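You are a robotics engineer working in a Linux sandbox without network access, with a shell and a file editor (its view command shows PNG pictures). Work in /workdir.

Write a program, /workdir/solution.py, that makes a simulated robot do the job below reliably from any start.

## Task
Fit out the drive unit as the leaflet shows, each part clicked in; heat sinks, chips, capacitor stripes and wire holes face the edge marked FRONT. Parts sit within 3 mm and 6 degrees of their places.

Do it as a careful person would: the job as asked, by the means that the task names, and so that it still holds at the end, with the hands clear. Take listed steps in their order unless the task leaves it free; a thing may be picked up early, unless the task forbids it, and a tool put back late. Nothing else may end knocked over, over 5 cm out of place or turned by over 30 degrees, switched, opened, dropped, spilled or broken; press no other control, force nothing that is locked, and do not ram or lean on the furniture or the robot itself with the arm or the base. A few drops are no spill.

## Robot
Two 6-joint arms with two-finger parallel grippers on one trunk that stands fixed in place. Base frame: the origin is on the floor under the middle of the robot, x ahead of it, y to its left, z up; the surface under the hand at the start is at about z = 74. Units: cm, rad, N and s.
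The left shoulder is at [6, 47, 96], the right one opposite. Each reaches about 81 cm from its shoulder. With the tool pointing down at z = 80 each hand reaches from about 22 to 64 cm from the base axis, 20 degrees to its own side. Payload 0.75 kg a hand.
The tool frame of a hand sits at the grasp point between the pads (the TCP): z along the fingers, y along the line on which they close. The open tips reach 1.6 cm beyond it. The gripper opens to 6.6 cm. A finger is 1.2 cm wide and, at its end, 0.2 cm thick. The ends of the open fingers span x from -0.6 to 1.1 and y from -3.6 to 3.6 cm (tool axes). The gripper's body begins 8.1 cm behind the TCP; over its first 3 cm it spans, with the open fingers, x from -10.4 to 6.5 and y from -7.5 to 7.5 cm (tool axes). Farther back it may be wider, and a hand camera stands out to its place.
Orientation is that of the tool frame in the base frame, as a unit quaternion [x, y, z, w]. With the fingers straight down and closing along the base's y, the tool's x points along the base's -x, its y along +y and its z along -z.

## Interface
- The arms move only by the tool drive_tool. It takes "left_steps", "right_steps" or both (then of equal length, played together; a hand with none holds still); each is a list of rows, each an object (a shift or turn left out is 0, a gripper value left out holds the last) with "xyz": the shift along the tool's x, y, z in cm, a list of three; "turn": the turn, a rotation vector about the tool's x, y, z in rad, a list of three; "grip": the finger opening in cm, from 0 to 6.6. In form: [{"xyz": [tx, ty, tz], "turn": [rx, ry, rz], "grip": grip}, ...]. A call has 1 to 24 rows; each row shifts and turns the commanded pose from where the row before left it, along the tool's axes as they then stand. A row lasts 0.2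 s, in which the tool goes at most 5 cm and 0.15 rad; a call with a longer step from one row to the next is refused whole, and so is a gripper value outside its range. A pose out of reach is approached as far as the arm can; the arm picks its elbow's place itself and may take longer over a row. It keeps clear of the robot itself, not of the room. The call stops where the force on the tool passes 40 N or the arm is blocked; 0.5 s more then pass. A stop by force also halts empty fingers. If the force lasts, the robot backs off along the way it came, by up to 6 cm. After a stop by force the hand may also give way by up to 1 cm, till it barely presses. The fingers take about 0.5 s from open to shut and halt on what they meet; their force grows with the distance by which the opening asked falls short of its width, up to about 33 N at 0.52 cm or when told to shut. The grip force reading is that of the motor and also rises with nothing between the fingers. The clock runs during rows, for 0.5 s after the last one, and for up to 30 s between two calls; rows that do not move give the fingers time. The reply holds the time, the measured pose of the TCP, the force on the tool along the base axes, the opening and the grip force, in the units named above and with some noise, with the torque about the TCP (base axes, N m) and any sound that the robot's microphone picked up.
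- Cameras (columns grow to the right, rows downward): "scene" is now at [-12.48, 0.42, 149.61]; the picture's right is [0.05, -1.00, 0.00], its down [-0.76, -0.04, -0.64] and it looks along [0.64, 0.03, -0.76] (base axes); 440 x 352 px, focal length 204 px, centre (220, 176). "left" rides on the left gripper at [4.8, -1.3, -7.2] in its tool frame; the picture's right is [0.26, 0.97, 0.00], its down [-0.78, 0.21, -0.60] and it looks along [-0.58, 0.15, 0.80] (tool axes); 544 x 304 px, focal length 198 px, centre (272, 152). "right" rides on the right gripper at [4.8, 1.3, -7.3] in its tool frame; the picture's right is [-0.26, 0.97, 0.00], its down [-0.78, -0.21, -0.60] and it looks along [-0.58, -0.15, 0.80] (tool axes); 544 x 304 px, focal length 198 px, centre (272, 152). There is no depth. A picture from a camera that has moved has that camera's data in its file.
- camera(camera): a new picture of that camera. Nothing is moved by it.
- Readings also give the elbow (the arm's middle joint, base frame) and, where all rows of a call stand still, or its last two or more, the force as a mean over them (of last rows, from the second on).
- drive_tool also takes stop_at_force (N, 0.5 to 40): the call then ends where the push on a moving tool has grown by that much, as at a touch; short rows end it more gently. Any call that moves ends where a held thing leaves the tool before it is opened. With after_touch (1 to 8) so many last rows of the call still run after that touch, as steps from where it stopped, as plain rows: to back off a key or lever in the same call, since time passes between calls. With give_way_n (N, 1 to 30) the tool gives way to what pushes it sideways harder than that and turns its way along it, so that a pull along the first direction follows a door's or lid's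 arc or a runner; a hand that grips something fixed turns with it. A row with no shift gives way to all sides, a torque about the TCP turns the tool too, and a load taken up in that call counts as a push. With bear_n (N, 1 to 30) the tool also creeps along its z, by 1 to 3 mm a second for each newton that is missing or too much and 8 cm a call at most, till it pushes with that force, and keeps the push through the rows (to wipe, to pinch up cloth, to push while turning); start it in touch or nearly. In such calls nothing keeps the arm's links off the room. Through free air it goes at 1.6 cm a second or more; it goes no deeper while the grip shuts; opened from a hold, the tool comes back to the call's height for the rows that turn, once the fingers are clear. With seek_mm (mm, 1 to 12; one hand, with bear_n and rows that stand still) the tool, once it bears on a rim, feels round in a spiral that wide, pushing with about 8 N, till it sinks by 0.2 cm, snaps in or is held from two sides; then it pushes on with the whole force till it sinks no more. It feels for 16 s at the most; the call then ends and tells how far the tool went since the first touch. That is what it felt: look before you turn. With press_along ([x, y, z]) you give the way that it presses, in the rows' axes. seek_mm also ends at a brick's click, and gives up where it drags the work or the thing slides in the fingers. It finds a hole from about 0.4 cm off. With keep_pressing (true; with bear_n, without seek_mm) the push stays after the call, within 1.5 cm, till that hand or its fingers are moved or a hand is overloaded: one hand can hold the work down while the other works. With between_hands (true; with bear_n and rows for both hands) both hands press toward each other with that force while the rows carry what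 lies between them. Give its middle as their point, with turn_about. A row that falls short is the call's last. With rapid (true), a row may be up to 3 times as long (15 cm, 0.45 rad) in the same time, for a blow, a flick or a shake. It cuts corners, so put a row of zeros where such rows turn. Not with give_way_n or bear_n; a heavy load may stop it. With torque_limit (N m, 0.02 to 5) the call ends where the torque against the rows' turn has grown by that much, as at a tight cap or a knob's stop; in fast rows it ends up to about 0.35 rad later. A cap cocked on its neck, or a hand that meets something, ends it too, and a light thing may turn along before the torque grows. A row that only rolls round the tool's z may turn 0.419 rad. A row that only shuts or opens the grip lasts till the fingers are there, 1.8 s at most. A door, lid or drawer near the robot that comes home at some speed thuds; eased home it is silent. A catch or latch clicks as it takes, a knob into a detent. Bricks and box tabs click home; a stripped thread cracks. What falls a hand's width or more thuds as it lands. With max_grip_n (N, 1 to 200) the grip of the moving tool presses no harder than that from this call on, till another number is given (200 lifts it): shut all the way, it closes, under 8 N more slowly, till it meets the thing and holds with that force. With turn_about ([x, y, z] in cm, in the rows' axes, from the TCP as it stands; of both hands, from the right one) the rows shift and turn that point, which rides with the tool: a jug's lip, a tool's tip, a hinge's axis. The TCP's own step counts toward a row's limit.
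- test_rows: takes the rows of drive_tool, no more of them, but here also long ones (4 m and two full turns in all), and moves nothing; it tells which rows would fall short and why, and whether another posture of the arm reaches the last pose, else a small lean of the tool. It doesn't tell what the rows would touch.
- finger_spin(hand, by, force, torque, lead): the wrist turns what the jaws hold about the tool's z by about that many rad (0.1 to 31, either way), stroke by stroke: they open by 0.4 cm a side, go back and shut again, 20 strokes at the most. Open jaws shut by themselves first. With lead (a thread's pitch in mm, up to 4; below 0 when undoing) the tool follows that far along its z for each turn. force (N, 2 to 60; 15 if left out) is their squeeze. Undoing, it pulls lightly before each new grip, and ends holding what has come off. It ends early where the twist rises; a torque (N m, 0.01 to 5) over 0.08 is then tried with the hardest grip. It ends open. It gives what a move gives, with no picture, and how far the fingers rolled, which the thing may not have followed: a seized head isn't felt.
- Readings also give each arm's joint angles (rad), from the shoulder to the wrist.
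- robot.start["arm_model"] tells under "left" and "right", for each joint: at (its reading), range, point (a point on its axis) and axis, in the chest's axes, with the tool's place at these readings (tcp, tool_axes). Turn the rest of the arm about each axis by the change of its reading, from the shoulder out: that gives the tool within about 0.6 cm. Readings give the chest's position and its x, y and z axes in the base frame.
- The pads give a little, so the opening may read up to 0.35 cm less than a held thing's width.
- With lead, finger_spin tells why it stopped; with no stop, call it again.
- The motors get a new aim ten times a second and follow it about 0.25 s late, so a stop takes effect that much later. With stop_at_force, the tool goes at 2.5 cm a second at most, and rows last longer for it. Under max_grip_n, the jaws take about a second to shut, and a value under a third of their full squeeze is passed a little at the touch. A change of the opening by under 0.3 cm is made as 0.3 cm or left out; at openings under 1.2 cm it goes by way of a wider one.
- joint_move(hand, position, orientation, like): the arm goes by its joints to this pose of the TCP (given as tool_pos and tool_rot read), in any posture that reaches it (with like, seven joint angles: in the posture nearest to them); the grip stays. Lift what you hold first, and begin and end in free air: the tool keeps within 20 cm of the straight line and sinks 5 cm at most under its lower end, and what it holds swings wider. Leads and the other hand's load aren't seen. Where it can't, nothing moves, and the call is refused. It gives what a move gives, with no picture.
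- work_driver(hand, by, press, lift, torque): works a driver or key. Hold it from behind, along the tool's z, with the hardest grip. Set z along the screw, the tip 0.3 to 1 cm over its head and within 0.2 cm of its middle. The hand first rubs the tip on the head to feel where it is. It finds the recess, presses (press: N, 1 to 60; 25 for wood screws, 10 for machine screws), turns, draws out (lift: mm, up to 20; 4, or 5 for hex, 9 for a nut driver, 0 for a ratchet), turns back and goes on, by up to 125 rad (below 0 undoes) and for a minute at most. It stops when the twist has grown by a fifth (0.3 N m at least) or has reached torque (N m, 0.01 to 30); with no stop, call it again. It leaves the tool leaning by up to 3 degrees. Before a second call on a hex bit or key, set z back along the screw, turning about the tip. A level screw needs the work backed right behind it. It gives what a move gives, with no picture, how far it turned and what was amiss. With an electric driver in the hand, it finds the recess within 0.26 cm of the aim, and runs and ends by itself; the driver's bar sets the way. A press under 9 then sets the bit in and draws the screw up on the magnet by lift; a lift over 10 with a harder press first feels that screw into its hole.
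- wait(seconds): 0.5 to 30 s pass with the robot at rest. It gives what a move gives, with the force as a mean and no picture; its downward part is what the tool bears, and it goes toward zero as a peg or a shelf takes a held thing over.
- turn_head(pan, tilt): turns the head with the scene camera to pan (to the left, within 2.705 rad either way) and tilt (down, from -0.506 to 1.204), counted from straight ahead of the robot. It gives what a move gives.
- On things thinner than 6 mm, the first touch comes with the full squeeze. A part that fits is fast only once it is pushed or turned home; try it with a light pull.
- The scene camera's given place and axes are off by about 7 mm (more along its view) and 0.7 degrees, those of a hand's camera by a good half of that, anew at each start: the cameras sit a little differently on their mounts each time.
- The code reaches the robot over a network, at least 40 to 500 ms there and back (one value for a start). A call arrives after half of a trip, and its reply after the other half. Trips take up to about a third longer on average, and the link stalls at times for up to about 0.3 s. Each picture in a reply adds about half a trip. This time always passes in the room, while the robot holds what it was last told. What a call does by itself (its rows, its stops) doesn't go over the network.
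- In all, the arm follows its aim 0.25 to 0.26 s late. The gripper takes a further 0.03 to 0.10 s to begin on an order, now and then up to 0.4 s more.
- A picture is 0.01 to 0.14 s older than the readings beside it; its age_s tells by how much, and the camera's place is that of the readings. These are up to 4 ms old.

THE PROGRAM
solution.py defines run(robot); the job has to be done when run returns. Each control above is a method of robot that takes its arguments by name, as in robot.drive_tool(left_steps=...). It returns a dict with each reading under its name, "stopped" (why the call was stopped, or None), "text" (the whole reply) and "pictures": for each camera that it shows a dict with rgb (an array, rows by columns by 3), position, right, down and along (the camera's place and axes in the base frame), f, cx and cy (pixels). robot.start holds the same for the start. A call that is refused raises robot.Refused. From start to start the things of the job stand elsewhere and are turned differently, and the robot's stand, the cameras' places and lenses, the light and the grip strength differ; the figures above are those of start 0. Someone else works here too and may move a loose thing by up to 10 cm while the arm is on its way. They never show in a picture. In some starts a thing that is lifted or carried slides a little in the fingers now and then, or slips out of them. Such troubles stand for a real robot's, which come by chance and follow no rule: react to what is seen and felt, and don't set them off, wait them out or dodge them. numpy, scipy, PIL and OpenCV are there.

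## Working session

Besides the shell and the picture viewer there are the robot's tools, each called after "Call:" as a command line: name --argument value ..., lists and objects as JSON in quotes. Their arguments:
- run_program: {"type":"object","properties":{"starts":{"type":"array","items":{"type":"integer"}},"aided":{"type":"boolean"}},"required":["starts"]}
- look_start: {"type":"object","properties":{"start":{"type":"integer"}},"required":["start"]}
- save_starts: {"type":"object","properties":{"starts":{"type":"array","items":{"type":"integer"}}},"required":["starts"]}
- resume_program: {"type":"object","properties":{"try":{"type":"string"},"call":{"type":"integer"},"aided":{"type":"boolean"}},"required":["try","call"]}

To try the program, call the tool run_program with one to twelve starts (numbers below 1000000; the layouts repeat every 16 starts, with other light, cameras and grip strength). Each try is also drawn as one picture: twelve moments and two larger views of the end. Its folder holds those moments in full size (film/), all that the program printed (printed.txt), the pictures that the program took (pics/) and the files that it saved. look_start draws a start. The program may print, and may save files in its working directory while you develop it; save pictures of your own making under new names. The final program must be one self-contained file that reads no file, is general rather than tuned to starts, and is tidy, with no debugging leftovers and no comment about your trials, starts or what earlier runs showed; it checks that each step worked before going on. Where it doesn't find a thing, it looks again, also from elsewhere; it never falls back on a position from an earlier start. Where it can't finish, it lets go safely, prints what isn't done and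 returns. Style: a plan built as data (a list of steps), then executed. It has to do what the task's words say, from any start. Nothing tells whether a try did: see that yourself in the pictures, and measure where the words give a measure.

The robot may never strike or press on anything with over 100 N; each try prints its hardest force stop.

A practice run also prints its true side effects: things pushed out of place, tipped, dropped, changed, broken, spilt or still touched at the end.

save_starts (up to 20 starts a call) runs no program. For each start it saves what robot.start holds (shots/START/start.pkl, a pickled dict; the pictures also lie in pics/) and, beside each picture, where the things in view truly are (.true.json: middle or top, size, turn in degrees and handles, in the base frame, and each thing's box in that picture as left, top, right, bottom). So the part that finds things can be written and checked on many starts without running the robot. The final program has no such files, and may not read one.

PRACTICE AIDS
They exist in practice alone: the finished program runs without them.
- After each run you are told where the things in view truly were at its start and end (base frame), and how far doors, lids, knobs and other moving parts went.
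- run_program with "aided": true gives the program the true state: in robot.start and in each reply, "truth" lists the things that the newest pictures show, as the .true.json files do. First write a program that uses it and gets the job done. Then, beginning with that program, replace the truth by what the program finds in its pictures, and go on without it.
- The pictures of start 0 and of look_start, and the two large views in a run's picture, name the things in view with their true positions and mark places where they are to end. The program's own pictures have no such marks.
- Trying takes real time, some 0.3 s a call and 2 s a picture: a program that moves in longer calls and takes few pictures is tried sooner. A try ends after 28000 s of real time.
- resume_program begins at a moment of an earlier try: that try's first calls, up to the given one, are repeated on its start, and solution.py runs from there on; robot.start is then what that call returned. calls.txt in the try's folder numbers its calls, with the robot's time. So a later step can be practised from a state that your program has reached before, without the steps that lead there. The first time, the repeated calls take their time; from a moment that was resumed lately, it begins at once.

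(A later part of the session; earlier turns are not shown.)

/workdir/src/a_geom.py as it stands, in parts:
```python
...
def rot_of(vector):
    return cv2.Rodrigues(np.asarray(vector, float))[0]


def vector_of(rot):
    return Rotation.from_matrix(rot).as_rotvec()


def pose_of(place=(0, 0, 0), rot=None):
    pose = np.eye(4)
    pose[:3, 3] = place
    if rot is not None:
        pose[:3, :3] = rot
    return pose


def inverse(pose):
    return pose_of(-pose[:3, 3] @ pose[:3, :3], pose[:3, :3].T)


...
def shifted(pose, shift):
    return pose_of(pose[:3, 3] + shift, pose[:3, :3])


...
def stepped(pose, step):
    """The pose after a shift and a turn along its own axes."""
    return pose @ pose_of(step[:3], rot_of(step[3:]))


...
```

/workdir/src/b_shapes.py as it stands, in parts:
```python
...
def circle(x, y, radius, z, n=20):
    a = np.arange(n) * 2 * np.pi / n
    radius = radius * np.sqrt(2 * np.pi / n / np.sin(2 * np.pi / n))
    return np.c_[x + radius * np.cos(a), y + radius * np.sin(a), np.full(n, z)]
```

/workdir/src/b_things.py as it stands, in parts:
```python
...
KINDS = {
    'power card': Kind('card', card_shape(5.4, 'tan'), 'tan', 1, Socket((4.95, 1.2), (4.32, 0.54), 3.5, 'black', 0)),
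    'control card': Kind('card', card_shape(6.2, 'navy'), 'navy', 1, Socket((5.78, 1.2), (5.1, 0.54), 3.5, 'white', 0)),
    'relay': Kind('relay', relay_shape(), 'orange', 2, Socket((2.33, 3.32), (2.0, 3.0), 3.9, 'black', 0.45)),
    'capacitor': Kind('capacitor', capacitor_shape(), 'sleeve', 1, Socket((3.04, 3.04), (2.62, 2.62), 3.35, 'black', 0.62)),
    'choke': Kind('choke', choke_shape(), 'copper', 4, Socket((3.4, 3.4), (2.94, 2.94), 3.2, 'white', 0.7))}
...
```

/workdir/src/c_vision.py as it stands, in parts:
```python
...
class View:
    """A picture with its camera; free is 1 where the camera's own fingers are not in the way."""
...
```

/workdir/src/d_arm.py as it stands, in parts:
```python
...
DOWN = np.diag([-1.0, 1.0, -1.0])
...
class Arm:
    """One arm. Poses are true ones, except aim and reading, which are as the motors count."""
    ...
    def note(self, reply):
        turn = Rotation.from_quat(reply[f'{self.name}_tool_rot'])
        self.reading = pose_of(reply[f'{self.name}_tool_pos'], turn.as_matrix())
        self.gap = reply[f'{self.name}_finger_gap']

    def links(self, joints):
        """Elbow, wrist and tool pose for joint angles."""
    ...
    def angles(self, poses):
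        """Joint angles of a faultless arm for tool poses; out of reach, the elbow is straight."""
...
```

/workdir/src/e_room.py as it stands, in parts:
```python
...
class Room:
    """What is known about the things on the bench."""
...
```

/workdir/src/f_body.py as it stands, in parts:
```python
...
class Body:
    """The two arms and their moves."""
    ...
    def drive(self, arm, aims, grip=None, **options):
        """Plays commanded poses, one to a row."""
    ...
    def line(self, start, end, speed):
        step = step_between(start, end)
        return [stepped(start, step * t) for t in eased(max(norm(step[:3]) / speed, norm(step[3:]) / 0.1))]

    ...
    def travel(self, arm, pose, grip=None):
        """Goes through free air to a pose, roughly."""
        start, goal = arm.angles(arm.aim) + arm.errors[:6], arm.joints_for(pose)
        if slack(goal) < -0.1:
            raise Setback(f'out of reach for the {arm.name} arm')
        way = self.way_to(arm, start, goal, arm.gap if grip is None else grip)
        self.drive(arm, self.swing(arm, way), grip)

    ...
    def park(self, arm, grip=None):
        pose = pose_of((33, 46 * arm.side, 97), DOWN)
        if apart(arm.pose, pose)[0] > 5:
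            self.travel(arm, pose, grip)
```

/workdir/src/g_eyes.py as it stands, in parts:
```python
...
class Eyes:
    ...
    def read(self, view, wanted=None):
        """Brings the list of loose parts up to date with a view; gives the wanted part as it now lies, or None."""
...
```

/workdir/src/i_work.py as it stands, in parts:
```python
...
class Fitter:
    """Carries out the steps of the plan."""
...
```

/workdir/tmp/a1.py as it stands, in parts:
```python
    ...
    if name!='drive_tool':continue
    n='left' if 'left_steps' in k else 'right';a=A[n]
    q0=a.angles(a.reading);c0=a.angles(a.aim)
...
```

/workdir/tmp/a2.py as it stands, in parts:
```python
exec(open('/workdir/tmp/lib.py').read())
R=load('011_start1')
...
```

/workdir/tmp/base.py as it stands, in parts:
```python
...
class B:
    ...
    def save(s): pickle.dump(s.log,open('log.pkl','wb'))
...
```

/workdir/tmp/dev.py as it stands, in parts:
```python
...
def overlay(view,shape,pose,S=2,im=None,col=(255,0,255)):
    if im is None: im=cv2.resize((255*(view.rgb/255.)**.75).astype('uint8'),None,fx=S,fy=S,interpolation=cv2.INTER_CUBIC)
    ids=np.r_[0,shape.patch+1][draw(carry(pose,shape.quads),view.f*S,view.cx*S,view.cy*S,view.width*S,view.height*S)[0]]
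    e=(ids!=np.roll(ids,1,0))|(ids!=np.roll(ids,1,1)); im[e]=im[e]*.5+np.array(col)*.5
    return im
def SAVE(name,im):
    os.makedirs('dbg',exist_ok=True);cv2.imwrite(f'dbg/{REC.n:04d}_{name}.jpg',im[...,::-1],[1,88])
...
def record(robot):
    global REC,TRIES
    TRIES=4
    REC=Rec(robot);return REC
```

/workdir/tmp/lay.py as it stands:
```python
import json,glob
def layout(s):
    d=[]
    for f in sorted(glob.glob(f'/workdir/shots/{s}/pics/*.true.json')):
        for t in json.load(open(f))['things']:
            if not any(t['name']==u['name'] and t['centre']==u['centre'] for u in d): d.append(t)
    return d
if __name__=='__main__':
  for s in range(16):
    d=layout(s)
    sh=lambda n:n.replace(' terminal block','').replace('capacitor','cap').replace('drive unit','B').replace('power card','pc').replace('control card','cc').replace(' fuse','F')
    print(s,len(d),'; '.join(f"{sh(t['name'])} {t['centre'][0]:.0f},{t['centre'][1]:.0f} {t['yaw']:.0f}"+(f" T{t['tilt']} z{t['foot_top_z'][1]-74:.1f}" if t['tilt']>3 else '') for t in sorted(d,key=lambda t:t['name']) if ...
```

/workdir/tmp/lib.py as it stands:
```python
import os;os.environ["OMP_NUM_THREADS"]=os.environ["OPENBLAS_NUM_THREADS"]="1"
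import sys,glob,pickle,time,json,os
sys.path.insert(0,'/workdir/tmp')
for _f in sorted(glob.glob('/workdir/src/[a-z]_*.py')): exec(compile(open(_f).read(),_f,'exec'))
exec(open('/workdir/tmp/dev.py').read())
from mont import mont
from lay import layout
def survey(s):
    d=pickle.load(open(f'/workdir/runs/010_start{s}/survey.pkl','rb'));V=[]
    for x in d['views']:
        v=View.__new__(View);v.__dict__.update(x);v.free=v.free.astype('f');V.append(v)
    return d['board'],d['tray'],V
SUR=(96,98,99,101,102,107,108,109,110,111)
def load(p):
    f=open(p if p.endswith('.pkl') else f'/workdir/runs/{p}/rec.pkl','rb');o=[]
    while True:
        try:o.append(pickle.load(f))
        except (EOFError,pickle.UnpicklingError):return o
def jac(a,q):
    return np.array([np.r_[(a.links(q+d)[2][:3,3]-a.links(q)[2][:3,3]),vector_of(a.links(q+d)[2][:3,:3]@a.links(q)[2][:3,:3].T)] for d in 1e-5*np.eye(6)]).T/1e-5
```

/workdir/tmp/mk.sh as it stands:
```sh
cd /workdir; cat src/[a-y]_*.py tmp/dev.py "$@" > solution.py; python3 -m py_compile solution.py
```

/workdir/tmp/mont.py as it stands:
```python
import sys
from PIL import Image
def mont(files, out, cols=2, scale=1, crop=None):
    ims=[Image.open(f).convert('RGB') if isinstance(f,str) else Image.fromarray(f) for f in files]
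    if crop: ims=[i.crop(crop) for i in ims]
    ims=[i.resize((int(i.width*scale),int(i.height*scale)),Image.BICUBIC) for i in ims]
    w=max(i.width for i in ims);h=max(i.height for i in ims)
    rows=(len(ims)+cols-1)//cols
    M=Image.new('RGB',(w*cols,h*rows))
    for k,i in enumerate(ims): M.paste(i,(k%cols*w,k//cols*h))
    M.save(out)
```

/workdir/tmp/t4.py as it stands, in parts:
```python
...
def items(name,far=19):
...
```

View /workdir/tmp/o.png

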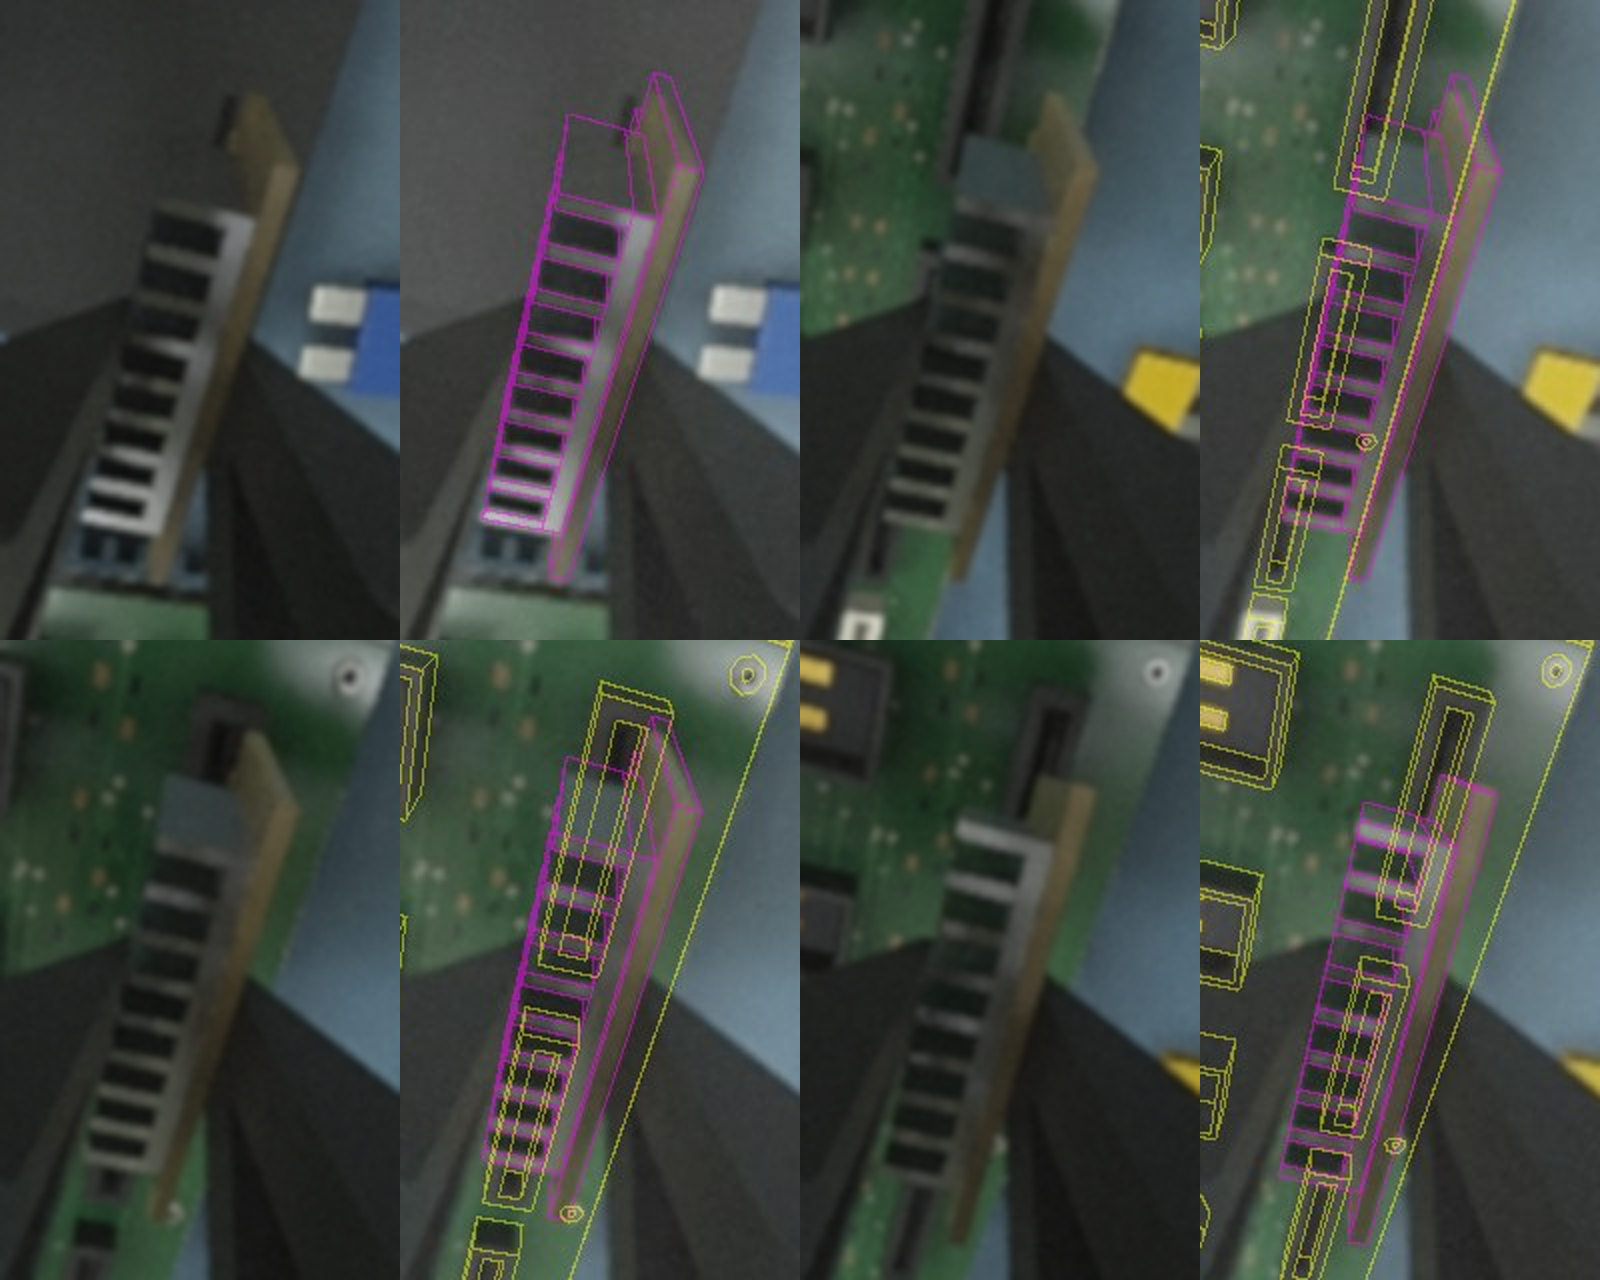

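```bash
cd /workdir && cat > tmp/exp2.py <<'E'
def run(robot):
    robot=record(robot);R=Room();B=Body(robot,R);arm=B.arms[0]
    B.park(B.arms[1])
    B.travel(arm,pose_of((56,47,88),DOWN))
    def cart(d,n,w=(0,0,0)):
        for i in range(n):
            p=pose_of(arm.aim[:3,3]+d,rot_of(w)@arm.aim[:3,:3]);B.drive(arm,[p]*4)
    def joint(j,d,n):
        for i in range(n):
            p=arm.links(arm.angles(arm.aim)+d*np.eye(6)[j])[2];B.drive(arm,[p]*4)
    O=np.zeros(3)
    cart(O,3);cart(.03*Y,16);cart(-.03*Y,12);cart(O,14,(.002,0,0));cart(O,14,(0,.002,0));cart(O,10,(0,0,.003))
    for d in(.1,.2,.4,.8,1.6):cart(d*Y,2);cart(-d*Y,2)
    for j,d in((0,.004),(0,.02),(3,.01),(3,.04),(4,.01),(4,.04),(5,.04)):joint(j,d,2);joint(j,-d,2)
    cart(-.1*Z,16);cart(.1*Z,24);cart(.05*X,12);cart(-.05*X,20)
E
sh tmp/mk.sh tmp/exp2.py
```

```text
(no output)
```

Call:
run_program --starts '[1]' --aided true

```text
start 1: the program ran to its end; ended at 262 s after 191 calls; force stops 0; side effects: none; picture: runs/012_start1/film.png
truly, at the start (base frame, cm): drive unit middle [43.0, -2.7, 76.0], turned 3.0 degrees; power card middle [47.5, 32.0, 77.0], turned -90.0 degrees; power card middle [47.5, 25.0, 77.0], turned -90.0 degrees; power card middle [47.5, 18.0, 77.0], turned -90.0 degrees; control card middle [42.0, 22.0, 77.0], turned -90.0 degrees; relay middle [57.1, 20.9, 75.8], turned 76.0 degrees; relay middle [24.1, -2.4, 75.8], turned -76.0 degrees; relay middle [60.3, 16.2, 75.8], turned -83.0 degrees; capacitor middle [54.9, -20.5, 76.0], turned -159.0 degrees; capacitor middle [54.9, -30.4, 76.0], turned 100.0 degrees; choke middle [27.9, -17.0, 75.2], turned 44.0 degrees; choke middle [27.6, -33.1, 75.2], turned 169.0 degrees; blue fuse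 middle [53.2, 15.5, 74.4], turned 99.0 degrees; red fuse middle [24.0, 42.8, 74.4], turned -87.0 degrees; yellow fuse middle [40.5, 12.5, 74.5], turned 2.0 degrees; three-way terminal block middle [32.8, -32.1, 75.3], turned -137.0 degrees
truly, at the end (base frame, cm): drive unit middle [43.0, -2.7, 76.0], turned 3.0 degrees; power card middle [47.5, 32.0, 77.0], turned -90.0 degrees; power card middle [47.5, 25.0, 77.0], turned -90.0 degrees; power card middle [47.5, 18.0, 77.0], turned -90.0 degrees; control card middle [42.0, 22.0, 77.0], turned -90.0 degrees; relay middle [57.1, 20.9, 75.8], turned 76.0 degrees; relay middle [24.1, -2.4, 75.8], turned -76.0 degrees; relay middle [60.3, 16.2, 75.8], turned -83.0 degrees; capacitor middle [54.9, -20.5, 76.0], turned -159.0 degrees; capacitor middle [54.9, -30.4, 76.0], turned 100.0 degrees; choke middle [27.9, -17.0, 75.2], turned 44.0 degrees; choke middle [27.6, -33.1, 75.2], turned 169.0 degrees; blue fuse middle [53.2, 15.5, 74.4], turned 99.0 degrees; red fuse middle [24.0, 42.8, 74.4], turned -87.0 degrees; yellow fuse middle [40.5, 12.5, 74.5], turned 2.0 degrees; three-way terminal block middle [32.8, -32.1, 75.3], turned -137.0 degrees
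```

```bash
cd /workdir && cat > tmp/a3.py <<'E'
exec(open('/workdir/tmp/lib.py').read())
R=load('012_start1');st=R[0][2];a=Arm('left',st);n='left';D=[]
for i,(name,k,r) in enumerate(R):
    if 'left_steps' not in k:continue
    for row in k[n+'_steps']:a.aim=stepped(a.aim,np.r_[row['xyz'],row['turn']])
    a.note(r);q=np.array(r['left_joint angles'])[[0,1,3,4,5,6]]*(-1,1,1,-1,1,-1)
    D.append(np.r_[a.aim[:3,3],vector_of(a.aim[:3,:3]@DOWN.T),a.angles(a.aim),a.reading[:3,3],vector_of(a.reading[:3,:3]@DOWN.T),q,r['left_contact_force']])
D=np.array(D);D[:,19]+=np.arctan(.2);D[:,20]-=np.arctan(.2);np.save('tmp/D.npy',D)
W,H=1560,150;im=np.full((H*12,W,3),255,np.uint8)
for j in range(12):
    c,m=D[:,j],D[:,12+j];lo,hi=np.percentile(np.r_[c,m],[4,96]);lo,hi=lo-.15*(hi-lo),hi+.15*(hi-lo)
    for i in range(0,len(D),10):cv2.line(im,(20+8*i,j*H),(20+8*i,j*H+H),(225,225,225))
    for s,col in((c,(255,0,0)),(m,(0,0,255))):
        p=np.c_[20+8*np.arange(len(D)),j*H+H-((s-lo)/(hi-lo)).clip(0,1)*H].astype(np.int32);cv2.polylines(im,[p],False,col)
        for x in p:cv2.circle(im,tuple(map(int,x)),1,col,-1)
    cv2.putText(im,'xyz rx ry rz q0 q1 q2 q3 q4 q5'.replace('xyz','x y z').split()[j]+' range %.3f'%(hi-lo),(2,j*H+12),0,.45,(0,0,0));cv2.line(im,(0,j*H),(W,j*H),(0,0,0))
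cv2.imwrite('tmp/o.png',im)
E
python3 tmp/a3.py
```

```text
(no output)
```

View /workdir/tmp/o.png

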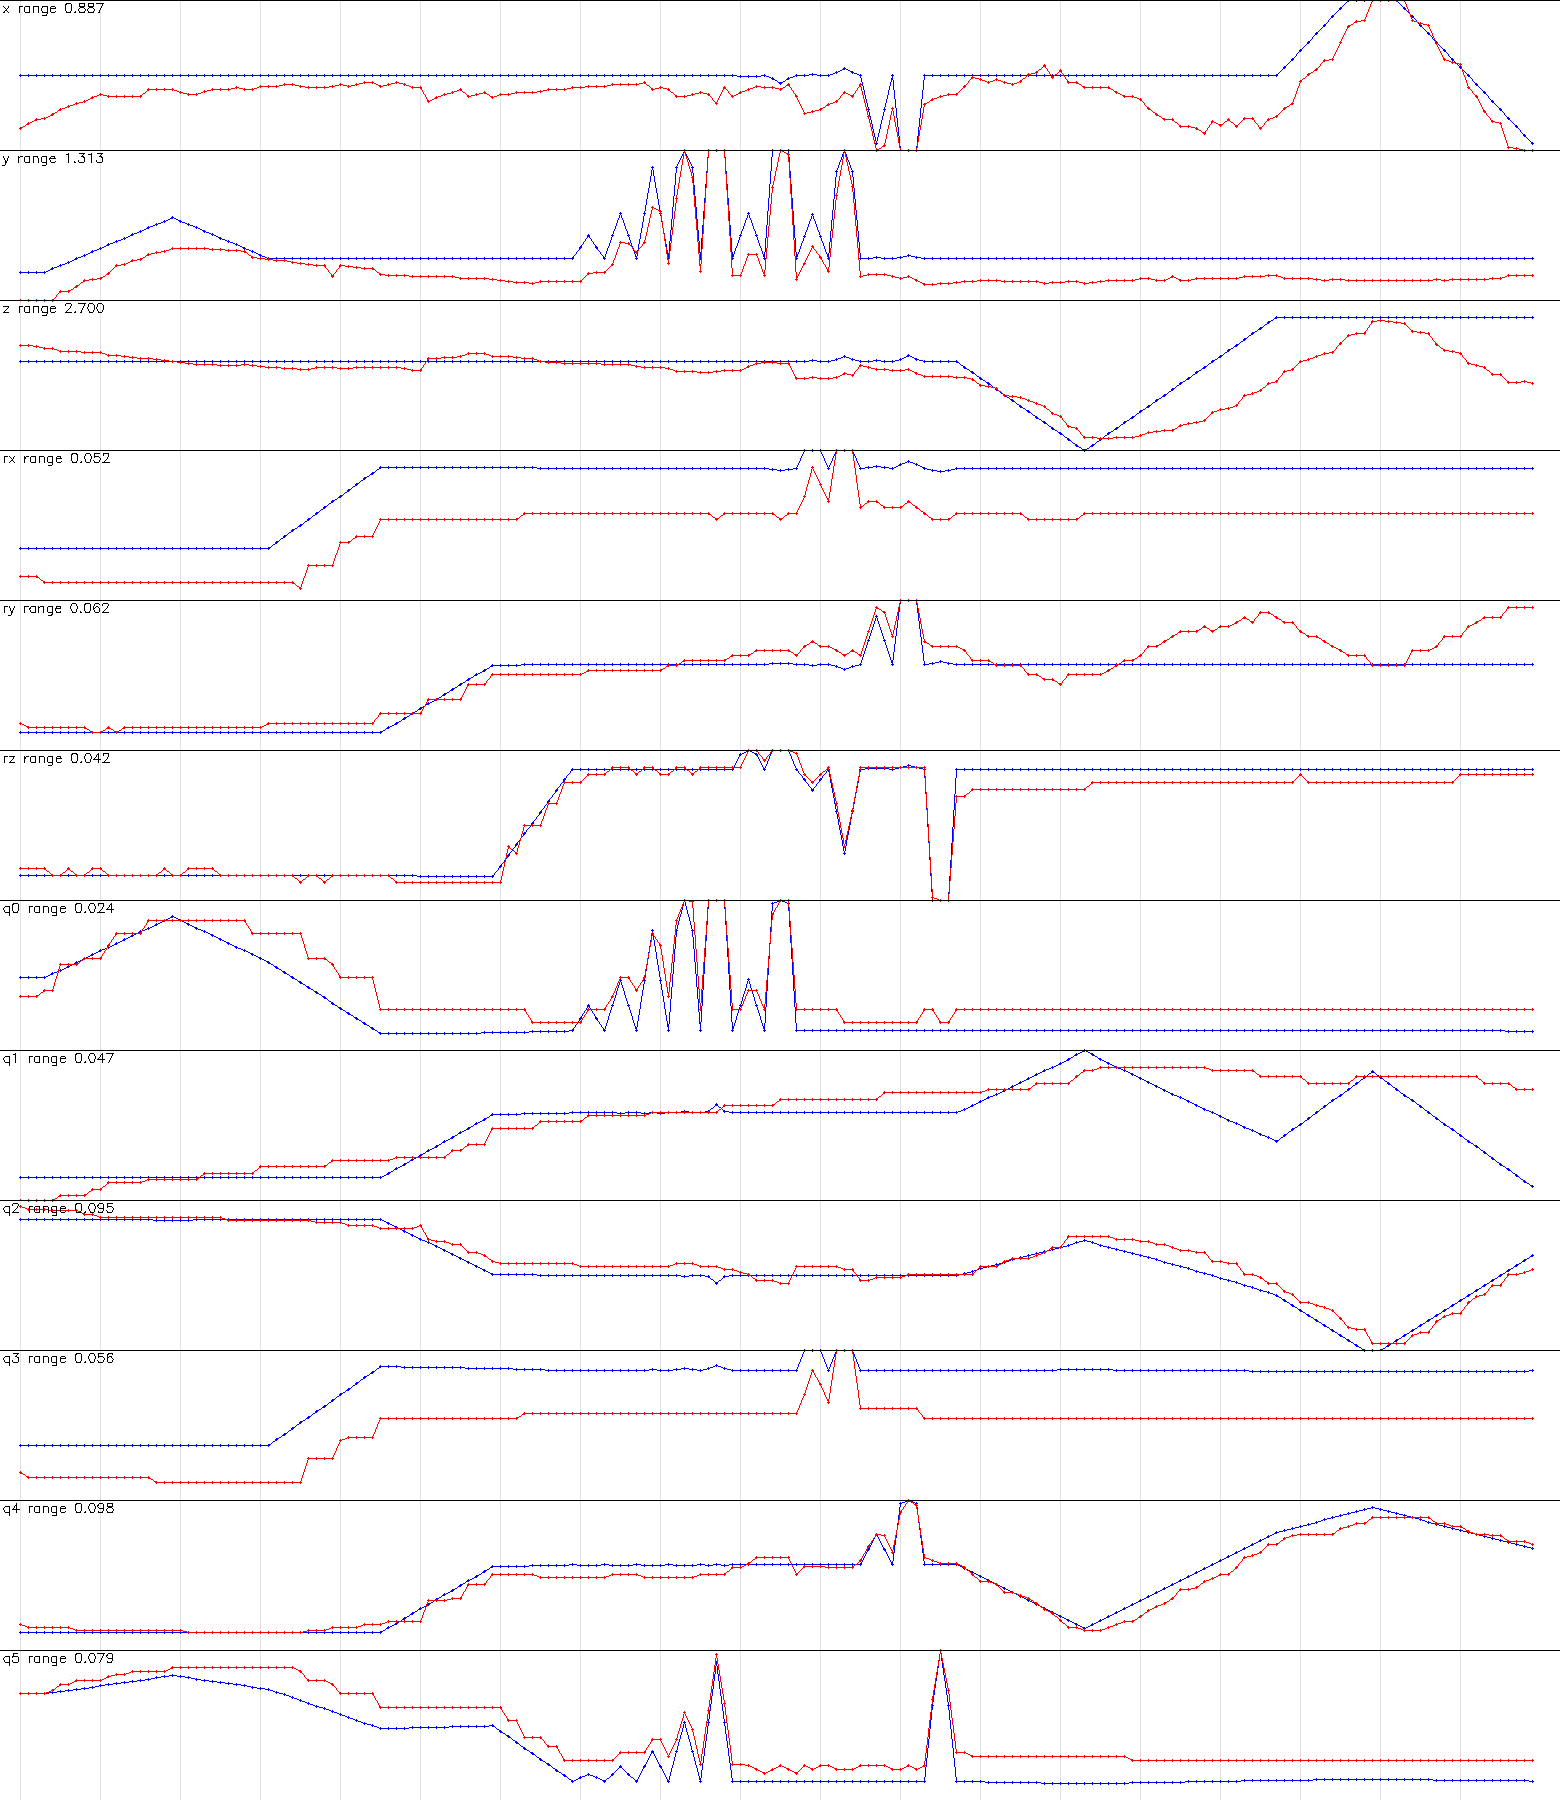

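```bash
cd /workdir && cat > tmp/exp3.py <<'E'
def run(robot):
    robot=record(robot);R=Room();B=Body(robot,R);arm=B.arms[0]
    B.park(B.arms[1])
    B.travel(arm,pose_of((54,44,80),DOWN),0)
    B.drive(arm,B.line(arm.aim,pose_of((54,44,75.6),DOWN),1))
    q=arm.angles(arm.aim)
    def go(d):
        B.drive(arm,[arm.links(q+np.array(d)*1e-3)[2]]*3)
    try:
        for s in range(0,70,8):go([0,s,.5*s,0,0,0])
        b=np.array([0,s,.5*s,0,0,0])
        for j,m in((0,30),(3,50),(4,50),(2,25)):
            for t in(.33,.66,1,.66,.33,0,-.33,-.66,-1,-.66,-.33,0):go(b+t*m*np.eye(6)[j])
        for s in range(64,-50,-8):go([0,s,.5*s,0,0,0])
    except Setback as e:print(e)
    B.drive(arm,B.line(arm.aim,shifted(arm.aim,8*Z),1))
E
sh tmp/mk.sh tmp/exp3.py
```

```text
(no output)
```

Call:
run_program --starts '[1]' --aided true

```text
start 1: the program ran to its end; ended at 56 s after 44 calls; force stops 1, the hardest at 46 N; side effects: none; picture: runs/013_start1/film.png
truly, at the start (base frame, cm): drive unit middle [43.0, -2.7, 76.0], turned 3.0 degrees; power card middle [47.5, 32.0, 77.0], turned -90.0 degrees; power card middle [47.5, 25.0, 77.0], turned -90.0 degrees; power card middle [47.5, 18.0, 77.0], turned -90.0 degrees; control card middle [42.0, 22.0, 77.0], turned -90.0 degrees; relay middle [57.1, 20.9, 75.8], turned 76.0 degrees; relay middle [24.1, -2.4, 75.8], turned -76.0 degrees; relay middle [60.3, 16.2, 75.8], turned -83.0 degrees; capacitor middle [54.9, -20.5, 76.0], turned -159.0 degrees; capacitor middle [54.9, -30.4, 76.0], turned 100.0 degrees; choke middle [27.9, -17.0, 75.2], turned 44.0 degrees; choke middle [27.6, -33.1, 75.2], turned 169.0 degrees; blue fuse middle [53.2, 15.5, 74.4], turned 99.0 degrees; red fuse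 middle [24.0, 42.8, 74.4], turned -87.0 degrees; yellow fuse middle [40.5, 12.5, 74.5], turned 2.0 degrees; three-way terminal block middle [32.8, -32.1, 75.3], turned -137.0 degrees
truly, at the end (base frame, cm): drive unit middle [43.0, -2.7, 76.0], turned 3.0 degrees; power card middle [47.5, 32.0, 77.0], turned -90.0 degrees; power card middle [47.5, 25.0, 77.0], turned -90.0 degrees; power card middle [47.5, 18.0, 77.0], turned -90.0 degrees; control card middle [42.0, 22.0, 77.0], turned -90.0 degrees; relay middle [57.1, 20.9, 75.8], turned 76.0 degrees; relay middle [24.1, -2.4, 75.8], turned -76.0 degrees; relay middle [60.3, 16.2, 75.8], turned -83.0 degrees; capacitor middle [54.9, -20.5, 76.0], turned -159.0 degrees; capacitor middle [54.9, -30.4, 76.0], turned 100.0 degrees; choke middle [27.9, -17.0, 75.2], turned 44.0 degrees; choke middle [27.6, -33.1, 75.2], turned 169.0 degrees; blue fuse middle [53.2, 15.5, 74.4], turned 99.0 degrees; red fuse middle [24.0, 42.8, 74.4], turned -87.0 degrees; yellow fuse middle [40.5, 12.5, 74.5], turned 2.0 degrees; three-way terminal block middle [32.8, -32.1, 75.3], turned -137.0 degrees
stopped in row 2 (left hand): the force on the tool passed its limit at 46 N (the readings are from after the stop); the commanded pose is now the measured one
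```

```bash
cd /workdir && cat > tmp/a4.py <<'E'
exec(open('/workdir/tmp/lib.py').read())
R=load(sys.argv[1]);st=R[0][2];a=Arm('left',st);n='left';c0=None
np.set_printoptions(precision=1,suppress=True,linewidth=220,floatmode='fixed')
for i,(name,k,r) in enumerate(R):
    if 'left_steps' not in k:continue
    for row in k[n+'_steps']:a.aim=stepped(a.aim,np.r_[row['xyz'],row['turn']])
    a.note(r);q=a.angles(a.reading);c=a.angles(a.aim);J=jac(a,q);J[:3]/=100
    if i==3:c0=c
    if i<3:continue
    W=np.r_[r[n+'_contact_force'],r[n+'_moment']]
    print(i,((c-c0)*1e3).round().astype(int)[:5],'lag',((c-q)*1e3).round().astype(int),'p %.2f %.2f %.2f'%tuple(a.reading[:3,3]-(54,44,75)),'F',W[:3],'M',W[3:5],'tau',(-J.T@W)[:5])
E
python3 tmp/a4.py 013_start1
```

```text
3 [0 0 0 0 0] lag [ 3  8  3 17 -4 -7] p 0.17 -0.45 1.05 F [ 1.4 -0.6  2.5] M [0.1 0.2] tau [0.3 1.3 0.9 0.1 0.1]
4 [0 0 0 0 0] lag [ 4  8  2 17 -2 -7] p 0.14 -0.45 1.01 F [ 0.1 -0.3  3.8] M [0.0 0.1] tau [ 0.2  1.7  0.8  0.0 -0.1]
5 [0 8 4 0 0] lag [ 3 10  0 18  1 -6] p -0.12 -0.41 0.61 F [ 2.5 -1.6  7.0] M [0.0 0.2] tau [0.7 3.7 2.5 0.2 0.3]
6 [ 0 16  8  0  0] lag [ 3 18  4 18  1 -6] p -0.12 -0.41 0.60 F [-0.1 -0.7  8.9] M [ 0.0 -0.1] tau [0.3 4.4 2.2 0.1 0.1]
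7 [ 0 24 12  0  0] lag [ 3 25  9 18  1 -8] p -0.11 -0.41 0.59 F [ 1.9  0.1 13.5] M [0.1 0.1] tau [-0.1  6.7  3.8 -0.1  0.2]
8 [ 0 32 16  0  0] lag [ 3 34 11 18  4 -9] p -0.10 -0.40 0.57 F [ 4.3 -1.3 17.9] M [0.1 0.2] tau [0.5 9.3 5.7 0.2 0.7]
9 [ 0 40 20  0  0] lag [ 3 42 15 18  4 -7] p -0.10 -0.40 0.56 F [ 5.5 -0.4 18.9] M [-0.1 -0.1] tau [-0.0 10.3  6.7  0.1  1.2]
10 [ 0 48 24  0  0] lag [ 3 48 21 18  4 -9] p -0.07 -0.40 0.53 F [ 6.7  0.1 23.0] M [-0.0  0.1] tau [-0.3 12.3  7.9 -0.0  1.2]
11 [ 0 56 28  0  0] lag [ 3 56 25 18  4 -9] p -0.07 -0.40 0.53 F [ 5.1 -1.1 24.7] M [-0.0 -0.2] tau [ 0.4 13.1  8.0  0.2  1.2]
12 [ 0 64 32  0  0] lag [ 3 64 29 18  4 -7] p -0.07 -0.40 0.52 F [ 9.6 -1.1 28.2] M [0.0 0.1] tau [ 0.2 15.4 10.3  0.2  1.9]
13 [10 64 32  0  0] lag [11 64 29 20  4 -9] p -0.06 -0.39 0.51 F [ 9.0 -3.4 30.5] M [-0.0  0.1] tau [ 1.4 16.5 10.7  0.5  1.8]
14 [20 64 32  0  0] lag [ 19  65  26  25   8 -13] p -0.06 -0.36 0.50 F [11.3 -6.0 31.1] M [-0.0  0.1] tau [ 2.6 17.3 11.8  0.9  2.3]
15 [30 64 32  0  0] lag [ 28  65  26  28   8 -13] p -0.06 -0.36 0.50 F [10.6 -8.0 31.6] M [-0.1  0.1] tau [ 3.7 17.4 11.6  1.2  2.1]
16 [20 64 32  0  0] lag [ 18  65  26  28   8 -13] p -0.06 -0.36 0.50 F [ 9.4 -5.2 31.9] M [-0.1  0.1] tau [ 2.3 17.3 11.2  0.9  1.9]
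17 [10 64 32  0  0] lag [ 10  65  27  25   8 -10] p -0.06 -0.38 0.51 F [ 6.9 -1.9 30.9] M [-0.1 -0.0] tau [ 0.7 16.3 10.0  0.4  1.5]
18 [ 0 64 32  0  0] lag [ 2 65 27 20  8 -5] p -0.06 -0.39 0.51 F [11.4 -0.1 32.0] M [-0.1  0.1] tau [-0.5 17.7 11.9  0.1  2.3]
19 [-10  64  32   0   0] lag [-7 65 26 18  7 -2] p -0.08 -0.41 0.53 F [ 1.2  2.5 25.8] M [-0.0 -0.4] tau [-1.4 13.0  6.9 -0.3  0.7]
20 [-20  64  32   0   0] lag [-14  65  27  10   7  -3] p -0.07 -0.43 0.52 F [11.9  5.1 29.3] M [0.0 0.0] tau [-3.0 16.4 11.3 -0.8  2.3]
21 [-30  64  32   0   0] lag [-24  66  25  10  10  -4] p -0.06 -0.44 0.52 F [10.2  7.4 31.3] M [0.1 0.1] tau [-4.0 16.9 11.0 -1.2  1.9]
22 [-20  64  32   0   0] lag [-14  65  27  10   7  -7] p -0.07 -0.43 0.52 F [ 3.4  4.6 27.9] M [ 0.1 -0.4] tau [-2.5 14.4  8.1 -0.7  1.0]
23 [-10  64  32   0   0] lag [-4 65 27 10  7 -7] p -0.07 -0.42 0.52 F [ 9.6  2.4 30.4] M [0.1 0.1] tau [-1.5 16.5 10.7 -0.5  1.8]
24 [ 0 64 32  0  0] lag [  3  65  27  18   7 -12] p -0.07 -0.40 0.52 F [ 7.7  0.4 27.0] M [0.0 0.1] tau [-0.4 14.4  9.2 -0.1  1.4]
25 [ 0 64 32 16  0] lag [  4  65  27  29   7 -10] p -0.07 -0.40 0.52 F [ 7.4 -1.2 28.8] M [-0.1  0.0] tau [ 0.2 15.3  9.6  0.3  1.5]
26 [ 0 64 32 33  0] lag [ 9 64 28 33  6 -9] p -0.07 -0.42 0.51 F [ 7.4 -3.5 29.4] M [-0.1  0.0] tau [ 1.3 15.7  9.8  0.6  1.5]
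27 [ 0 64 32 50  0] lag [14 65 26 34  8 -8] p -0.07 -0.43 0.51 F [ 4.2 -4.5 29.1] M [-0.1 -0.1] tau [ 1.9 15.1  8.8  0.7  1.1]
28 [ 0 64 32 33  0] lag [ 13  65  26  20   8 -11] p -0.07 -0.43 0.51 F [ 3.4 -3.0 29.3] M [ 0.0 -0.1] tau [ 1.4 14.9  8.4  0.3  0.8]
29 [ 0 64 32 16  0] lag [ 10  65  26  14   9 -10] p -0.06 -0.42 0.51 F [ 9.7 -1.5 30.7] M [0.0 0.1] tau [ 0.5 16.7 10.9  0.0  1.9]
30 [ 0 64 32  0  0] lag [  2  64  28  20   5 -15] p -0.08 -0.40 0.52 F [ 0.9  0.8 27.3] M [ 0.1 -0.4] tau [-0.3 13.7  7.1 -0.2  0.5]
31 [  0  64  32 -17   0] lag [  0  64  28   9   5 -14] p -0.07 -0.39 0.52 F [ 7.2  2.3 29.2] M [0.1 0.1] tau [-1.2 15.4  9.5 -0.5  1.3]
32 [  0  64  32 -33   0] lag [ -4  64  28   3   6 -14] p -0.06 -0.38 0.51 F [10.4  4.0 31.9] M [0.1 0.1] tau [-2.1 17.3 11.3 -0.7  2.0]
33 [  0  64  32 -50   0] lag [-11  64  28   6   4 -14] p -0.07 -0.36 0.52 F [ 2.0  4.9 27.5] M [ 0.2 -0.4] tau [-2.3 13.9  7.5 -0.8  0.7]
34 [  0  64  32 -33   0] lag [-10  64  28  21   4 -12] p -0.07 -0.36 0.51 F [ 9.6  2.9 29.9] M [0.0 0.1] tau [-1.8 16.2 10.6 -0.3  1.8]
35 [  0  64  32 -17   0] lag [-4 64 27 19  6 -4] p -0.07 -0.38 0.51 F [ 8.1  1.5 31.5] M [-0.0  0.0] tau [-1.1 16.7 10.5 -0.1  1.6]
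36 [ 0 64 32  0  0] lag [ 1 65 26 23  8 -4] p -0.07 -0.39 0.51 F [ 4.6 -0.4 30.4] M [-0.1 -0.2] tau [-0.1 15.7  9.1  0.3  1.1]
37 [ 0 64 32  0 17] lag [ 1 65 28 23 21 -5] p -0.08 -0.40 0.53 F [ 5.6  0.2 23.6] M [ 0.0 -0.5] tau [-0.3 12.9  8.1 -0.0  1.6]
38 [ 0 64 32  0 33] lag [ 2 64 29 18 29 -5] p -0.22 -0.38 0.54 F [10.2 -0.7 21.6] M [-0.1 -0.6] tau [-0.0 13.0  9.6  0.1  2.6]
39 [ 0 64 32  0 50] lag [  1  62  33  22  26 -11] p -0.51 -0.36 0.53 F [13.2 -0.2 21.2] M [ 0.1 -0.6] tau [-0.3 13.4 10.6 -0.1  3.1]
40 [ 0 64 32  0 33] lag [  1  62  32  22  10 -11] p -0.52 -0.36 0.51 F [10.5 -0.1 25.9] M [-0.0 -0.1] tau [-0.3 14.5 10.1  0.0  2.0]
41 [ 0 64 32  0 17] lag [  1  62  31  22  -3 -11] p -0.50 -0.35 0.48 F [ 8.3  0.6 33.3] M [-0.0  0.1] tau [-0.6 17.4 10.7 -0.0  1.4]
42 [ 0 64 32  0  0] lag [  1  61  32  19 -20  -9] p -0.49 -0.35 0.48 F [ 1.9 -0.7 37.7] M [-0.0  0.2] tau [ 0.3 18.2  9.2  0.2  0.0]
43 [  0  64  32   0 -16] lag [  7  65  29  19 -33  -5] p -0.48 -0.60 0.57 F [-2.1 -1.8  4.5] M [-0.0  0.1] tau [ 0.9  1.7  0.2  0.4 -0.5]
44 [ -3 -92   8   0 163] lag [  1  37  22  17 -25  -7] p -1.05 -0.39 7.15 F [-0.5 -0.7 -3.9] M [-0.0 -0.2] tau [ 0.3 -1.7 -1.0  0.1  0.1]
```

```bash
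cd /workdir
cat > tmp/replay.py <<'E'
class Done(BaseException):pass
class Fake:
    class Refused(Exception):pass
    def __init__(s,p):s.R=load(p);s.start=s.R[0][2];s.i=0
    def __getattr__(s,name):
        def call(**k):
            s.i+=1
            if s.i>=len(s.R) or s.R[s.i][0]!=name:raise Done(s.i)
            return s.R[s.i][2]
        return call
E
cat > tmp/a5.py <<'E'
exec(open('/workdir/tmp/lib.py').read());exec(open('/workdir/tmp/replay.py').read())
os.makedirs('/tmp/rp'+sys.argv[1],exist_ok=True);os.chdir('/tmp/rp'+sys.argv[1]);H=[]
old=Fitter.check_hold
def ch(self,arm,spread=1.):
    d=dict(n=REC.n+1,name=arm.part.name,mount=arm.mount,hold=arm.hold,pose=arm.pose,gap=arm.gap,spread=spread,side=arm.side)
    v=old(self,arm,spread);d.update(view={k:x for k,x in v.__dict__.items() if k not in('arm','im')},truth=REC.truth,after=arm.hold);H.append(d);return v
Fitter.check_hold=ch;SAVE=lambda *a:None
try:run(Fake(sys.argv[1]))
except Done as e:print('diverged',e)
pickle.dump(H,open(f'/workdir/runs/{sys.argv[1]}/holds.pkl','wb'));print(len(H))
E
(python3 tmp/a5.py 011_start1 | tail -2) & python3 tmp/a5.py 011_start12 | tail -2; wait; grep -h -E 'shut|  wanted| plan' -A0 runs/011_start*/log.txt | grep -v '^--' | cut -c1-200
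```

```text
Not fitted: power card, power card, power card, control card, relay, relay, relay, capacitor, capacitor, choke, choke, blue fuse, red fuse, yellow fuse, 3-way terminal block, 5-way terminal block, 2-way terminal block, 4-way terminal block
105
Not fitted: power card, power card, power card, control card, relay, relay, relay, capacitor, capacitor, choke, choke, blue fuse, red fuse, yellow fuse, 3-way terminal block, 5-way terminal block, 2-way terminal block, 4-way terminal block
55
47 74  plan 0 0.15 pick 0.07 skew 0.0 left close[0. 1. 0.] along[ 0.  0. -1.] tip[ 0.  -0.5  3.4]
50 78   wanted ('power card', 0.9, np.float32(2.5), array([ 0.05, -0.02, -0.13, -0.29,  1.64, -1.45]), 1)
57 87   shut 1.12 1.24 [-0.25 -0.19 -0.17 -0.37  0.37 -0.15]
116 233   shut 1.12 1.24 [-0.04  0.01  0.01  0.17  0.06  0.03]
139 270   shut 1.12 1.24 [-0.14 -0.21  0.01  0.01 -0.02 -0.15]
228 472   shut 0.22 0.52 [-0.06 -0.01  0.01  0.34  0.27 -0.33]
260 531   shut 1.12 2.8 [-0.05  0.03  0.12  0.1   0.17  0.28]
389 861  plan 0 0.75 pick 0.21 skew 0.0 right close[-0.5  0.9  0. ] along[ 0.22  0.13 -0.97] tip[0.1 0.1 2.1]
392 870   wanted ('capacitor', 0.92, np.float32(3.7), array([ 0.46,  0.39,  0.05,  0.06, -1.23, -0.1 ]), 1)
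399 879   shut 2.34 2.49 [ 0.02 -0.04 -0.01 -0.15  0.04  0.25]
467 1039  plan 1 4.24 pick 0.08 skew 0.0 right close[-0.9 -0.5  0. ] along[ 0.  0. -1.] tip[0.  0.  2.1]
469 1042   wanted ('capacitor', 0.94, np.float32(3.3), array([ 0.4 , -0.25,  0.03, -0.31,  0.05,  0.15]), 1)
475 1050   shut 2.36 2.49 [ 0.12  0.06 -0.04 -0.18 -0.26  0.22]
485 1066  plan 0 1.09 pick 0.28 skew 0.0 right close[ 0.9 -0.5  0. ] along[ 0.25  0.43 -0.87] tip[0.1 0.2 2.2]
488 1075   wanted ('capacitor', 0.95, np.float32(2.6), array([ 0.02,  0.06,  0.08, -0.15,  0.05, -0.25]), 1)
495 1084   shut 2.34 2.49 [-0.08 -0.11 -0.11 -0.34  0.41 -0.  ]
635 1394  plan 0 0.81 pick 0.2 skew 0.0 right close[0. 1. 0.] along[-0.38  0.   -0.92] tip[-0.2  0.   1.3]
638 1400   wanted ('choke', 0.62, np.float32(3.1), array([-0.19,  0.42,  0.09,  1.01, -0.76,  0.53]), 1)
644 1408   shut 2.59 2.7 [-0.01 -0.06 -0.13  0.27 -0.1   0.13]
710 1584   shut 2.57 2.9 [ 0.01  0.07 -0.08 -0.18  0.17 -0.04]
77 141  plan 1 4.14 pick 0.41 skew 0.0 left close[-1.  0.  0.] along[ 0.    0.26 -0.97] tip[0.  0.1 3.5]
80 153   wanted ('power card', 0.91, np.float32(1.9), array([-0.36,  0.33,  0.14,  1.06,  0.92, -0.13]), 1)
83 159   shut 5.28 5.4 [-0.04 -0.07  0.    0.01 -0.02  0.07]
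187 375  plan 0 1.29 pick 0.28 skew 0.0 left close[ 0. -1.  0.] along[ 0.5   0.   -0.87] tip[ 0.3 -0.5  3.5]
191 388   wanted ('power card', 0.94, np.float32(3.1), array([-0.36, -0.21, -0.24,  0.51, -0.18,  1.2 ]), 1)
195 396   shut 1.12 1.24 [-0.05  0.04  0.06  0.18 -0.21  0.01]
246 534   shut 1.5 1.24 [ 0.11  0.04  0.15  0.35 -0.25 -0.01]
474 944  plan 1 4.35 pick 0.43 skew 0.0 left close[ 0. -1.  0.] along[ 0.61  0.   -0.79] tip[-1.3 -0.5  3.5]
477 951   wanted ('power card', 0.91, np.float32(2.7), array([-0.56, -0.4 , -0.17,  0.13,  0.49,  1.45]), 1)
481 958   shut 1.1 1.24 [ 0.07 -0.01  0.05  0.12 -0.05  0.01]
507 1018   shut 0.1 0.52 [-0.89  0.02 -0.25 -0.28  0.57 -0.06]
618 1236  plan 1 6.78 pick 0.44 skew 0.0 left close[ 0. -1.  0.] along[ 0.61  0.   -0.79] tip[-1.3 -0.1  3.5]
621 1247   wanted ('control card', 0.82, np.float32(3.3), array([  -0.75,    0.58,   -0.21,   -3.02,   -1.68, -177.6 ]), 3)
622 1249  plan 1 7.25 pick 1.4 skew 0.0 left close[0. 1. 0.] along[ 0.71  0.   -0.71] tip[ 0.4 -0.1  3.5]
624 1255   wanted ('control card', 0.7, np.float32(3.5), array([ -1.04,   0.56,   0.09,   3.28,   0.88, 177.52]), 1)
625 1258  plan 0 0.62 pick 0.41 skew 0.0 left close[ 0. -1.  0.] along[ 0.13  0.   -0.99] tip[0.1 0.  2. ]
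627 1264   wanted ('relay', 0.75, np.float32(4.0), array([  0.89,  -0.41,   0.38,   0.25,  -0.15, -21.39]), 1)
628 1267  plan 0 0.41 pick 0.08 skew 0.0 left close[ 0. -1.  0.] along[ 0.  0. -1.] tip[0. 0. 2.]
630 1268   wanted ('relay', 0.78, np.float32(3.7), array([ 0.03,  0.02,  0.01, -0.12,  0.18,  0.02]), 1)
636 1278   shut 2.67 2.8 [-0.07  0.03 -0.01  0.08 -0.25 -0.3 ]
687 1403   shut 1.7 1.8 [-0.38  0.09 -0.18 -0.09 -0.12  0.4 ]
708 1442   shut 2.73 2.8 [ 0.09  0.35  0.16  0.16  0.04 -0.07]
750 1552   shut 1.7 1.8 [ 0.32 -0.21 -0.08  0.08  0.58 -0.14]
```

```bash
cd /workdir && cat > tmp/a6.py <<'E'
exec(open('/workdir/tmp/lib.py').read())
def holds(p):
    H=pickle.load(open(f'/workdir/runs/{p}/holds.pkl','rb'))
    for h in H:v=View.__new__(View);v.__dict__.update(h['view']);h['view']=v
    return H
ims=[]
for p,ns in(('011_start1',(401,403,646,648)),('011_start12',(85,197,483,638,640))):
  for h in holds(p):
    if h['n'] not in ns:continue
    v=h['view'];S=KINDS[h['name']].shape
    ims.append(cv2.resize(v.rgb[30:210,190:350],None,fx=2,fy=2,interpolation=cv2.INTER_CUBIC))
    ims.append(overlay(v,S,inverse(h['mount'])@h['after'])[60:420,380:700])
mont(ims,'tmp/o.png',6)
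E
python3 tmp/a6.py
```

```text
(no output)
```

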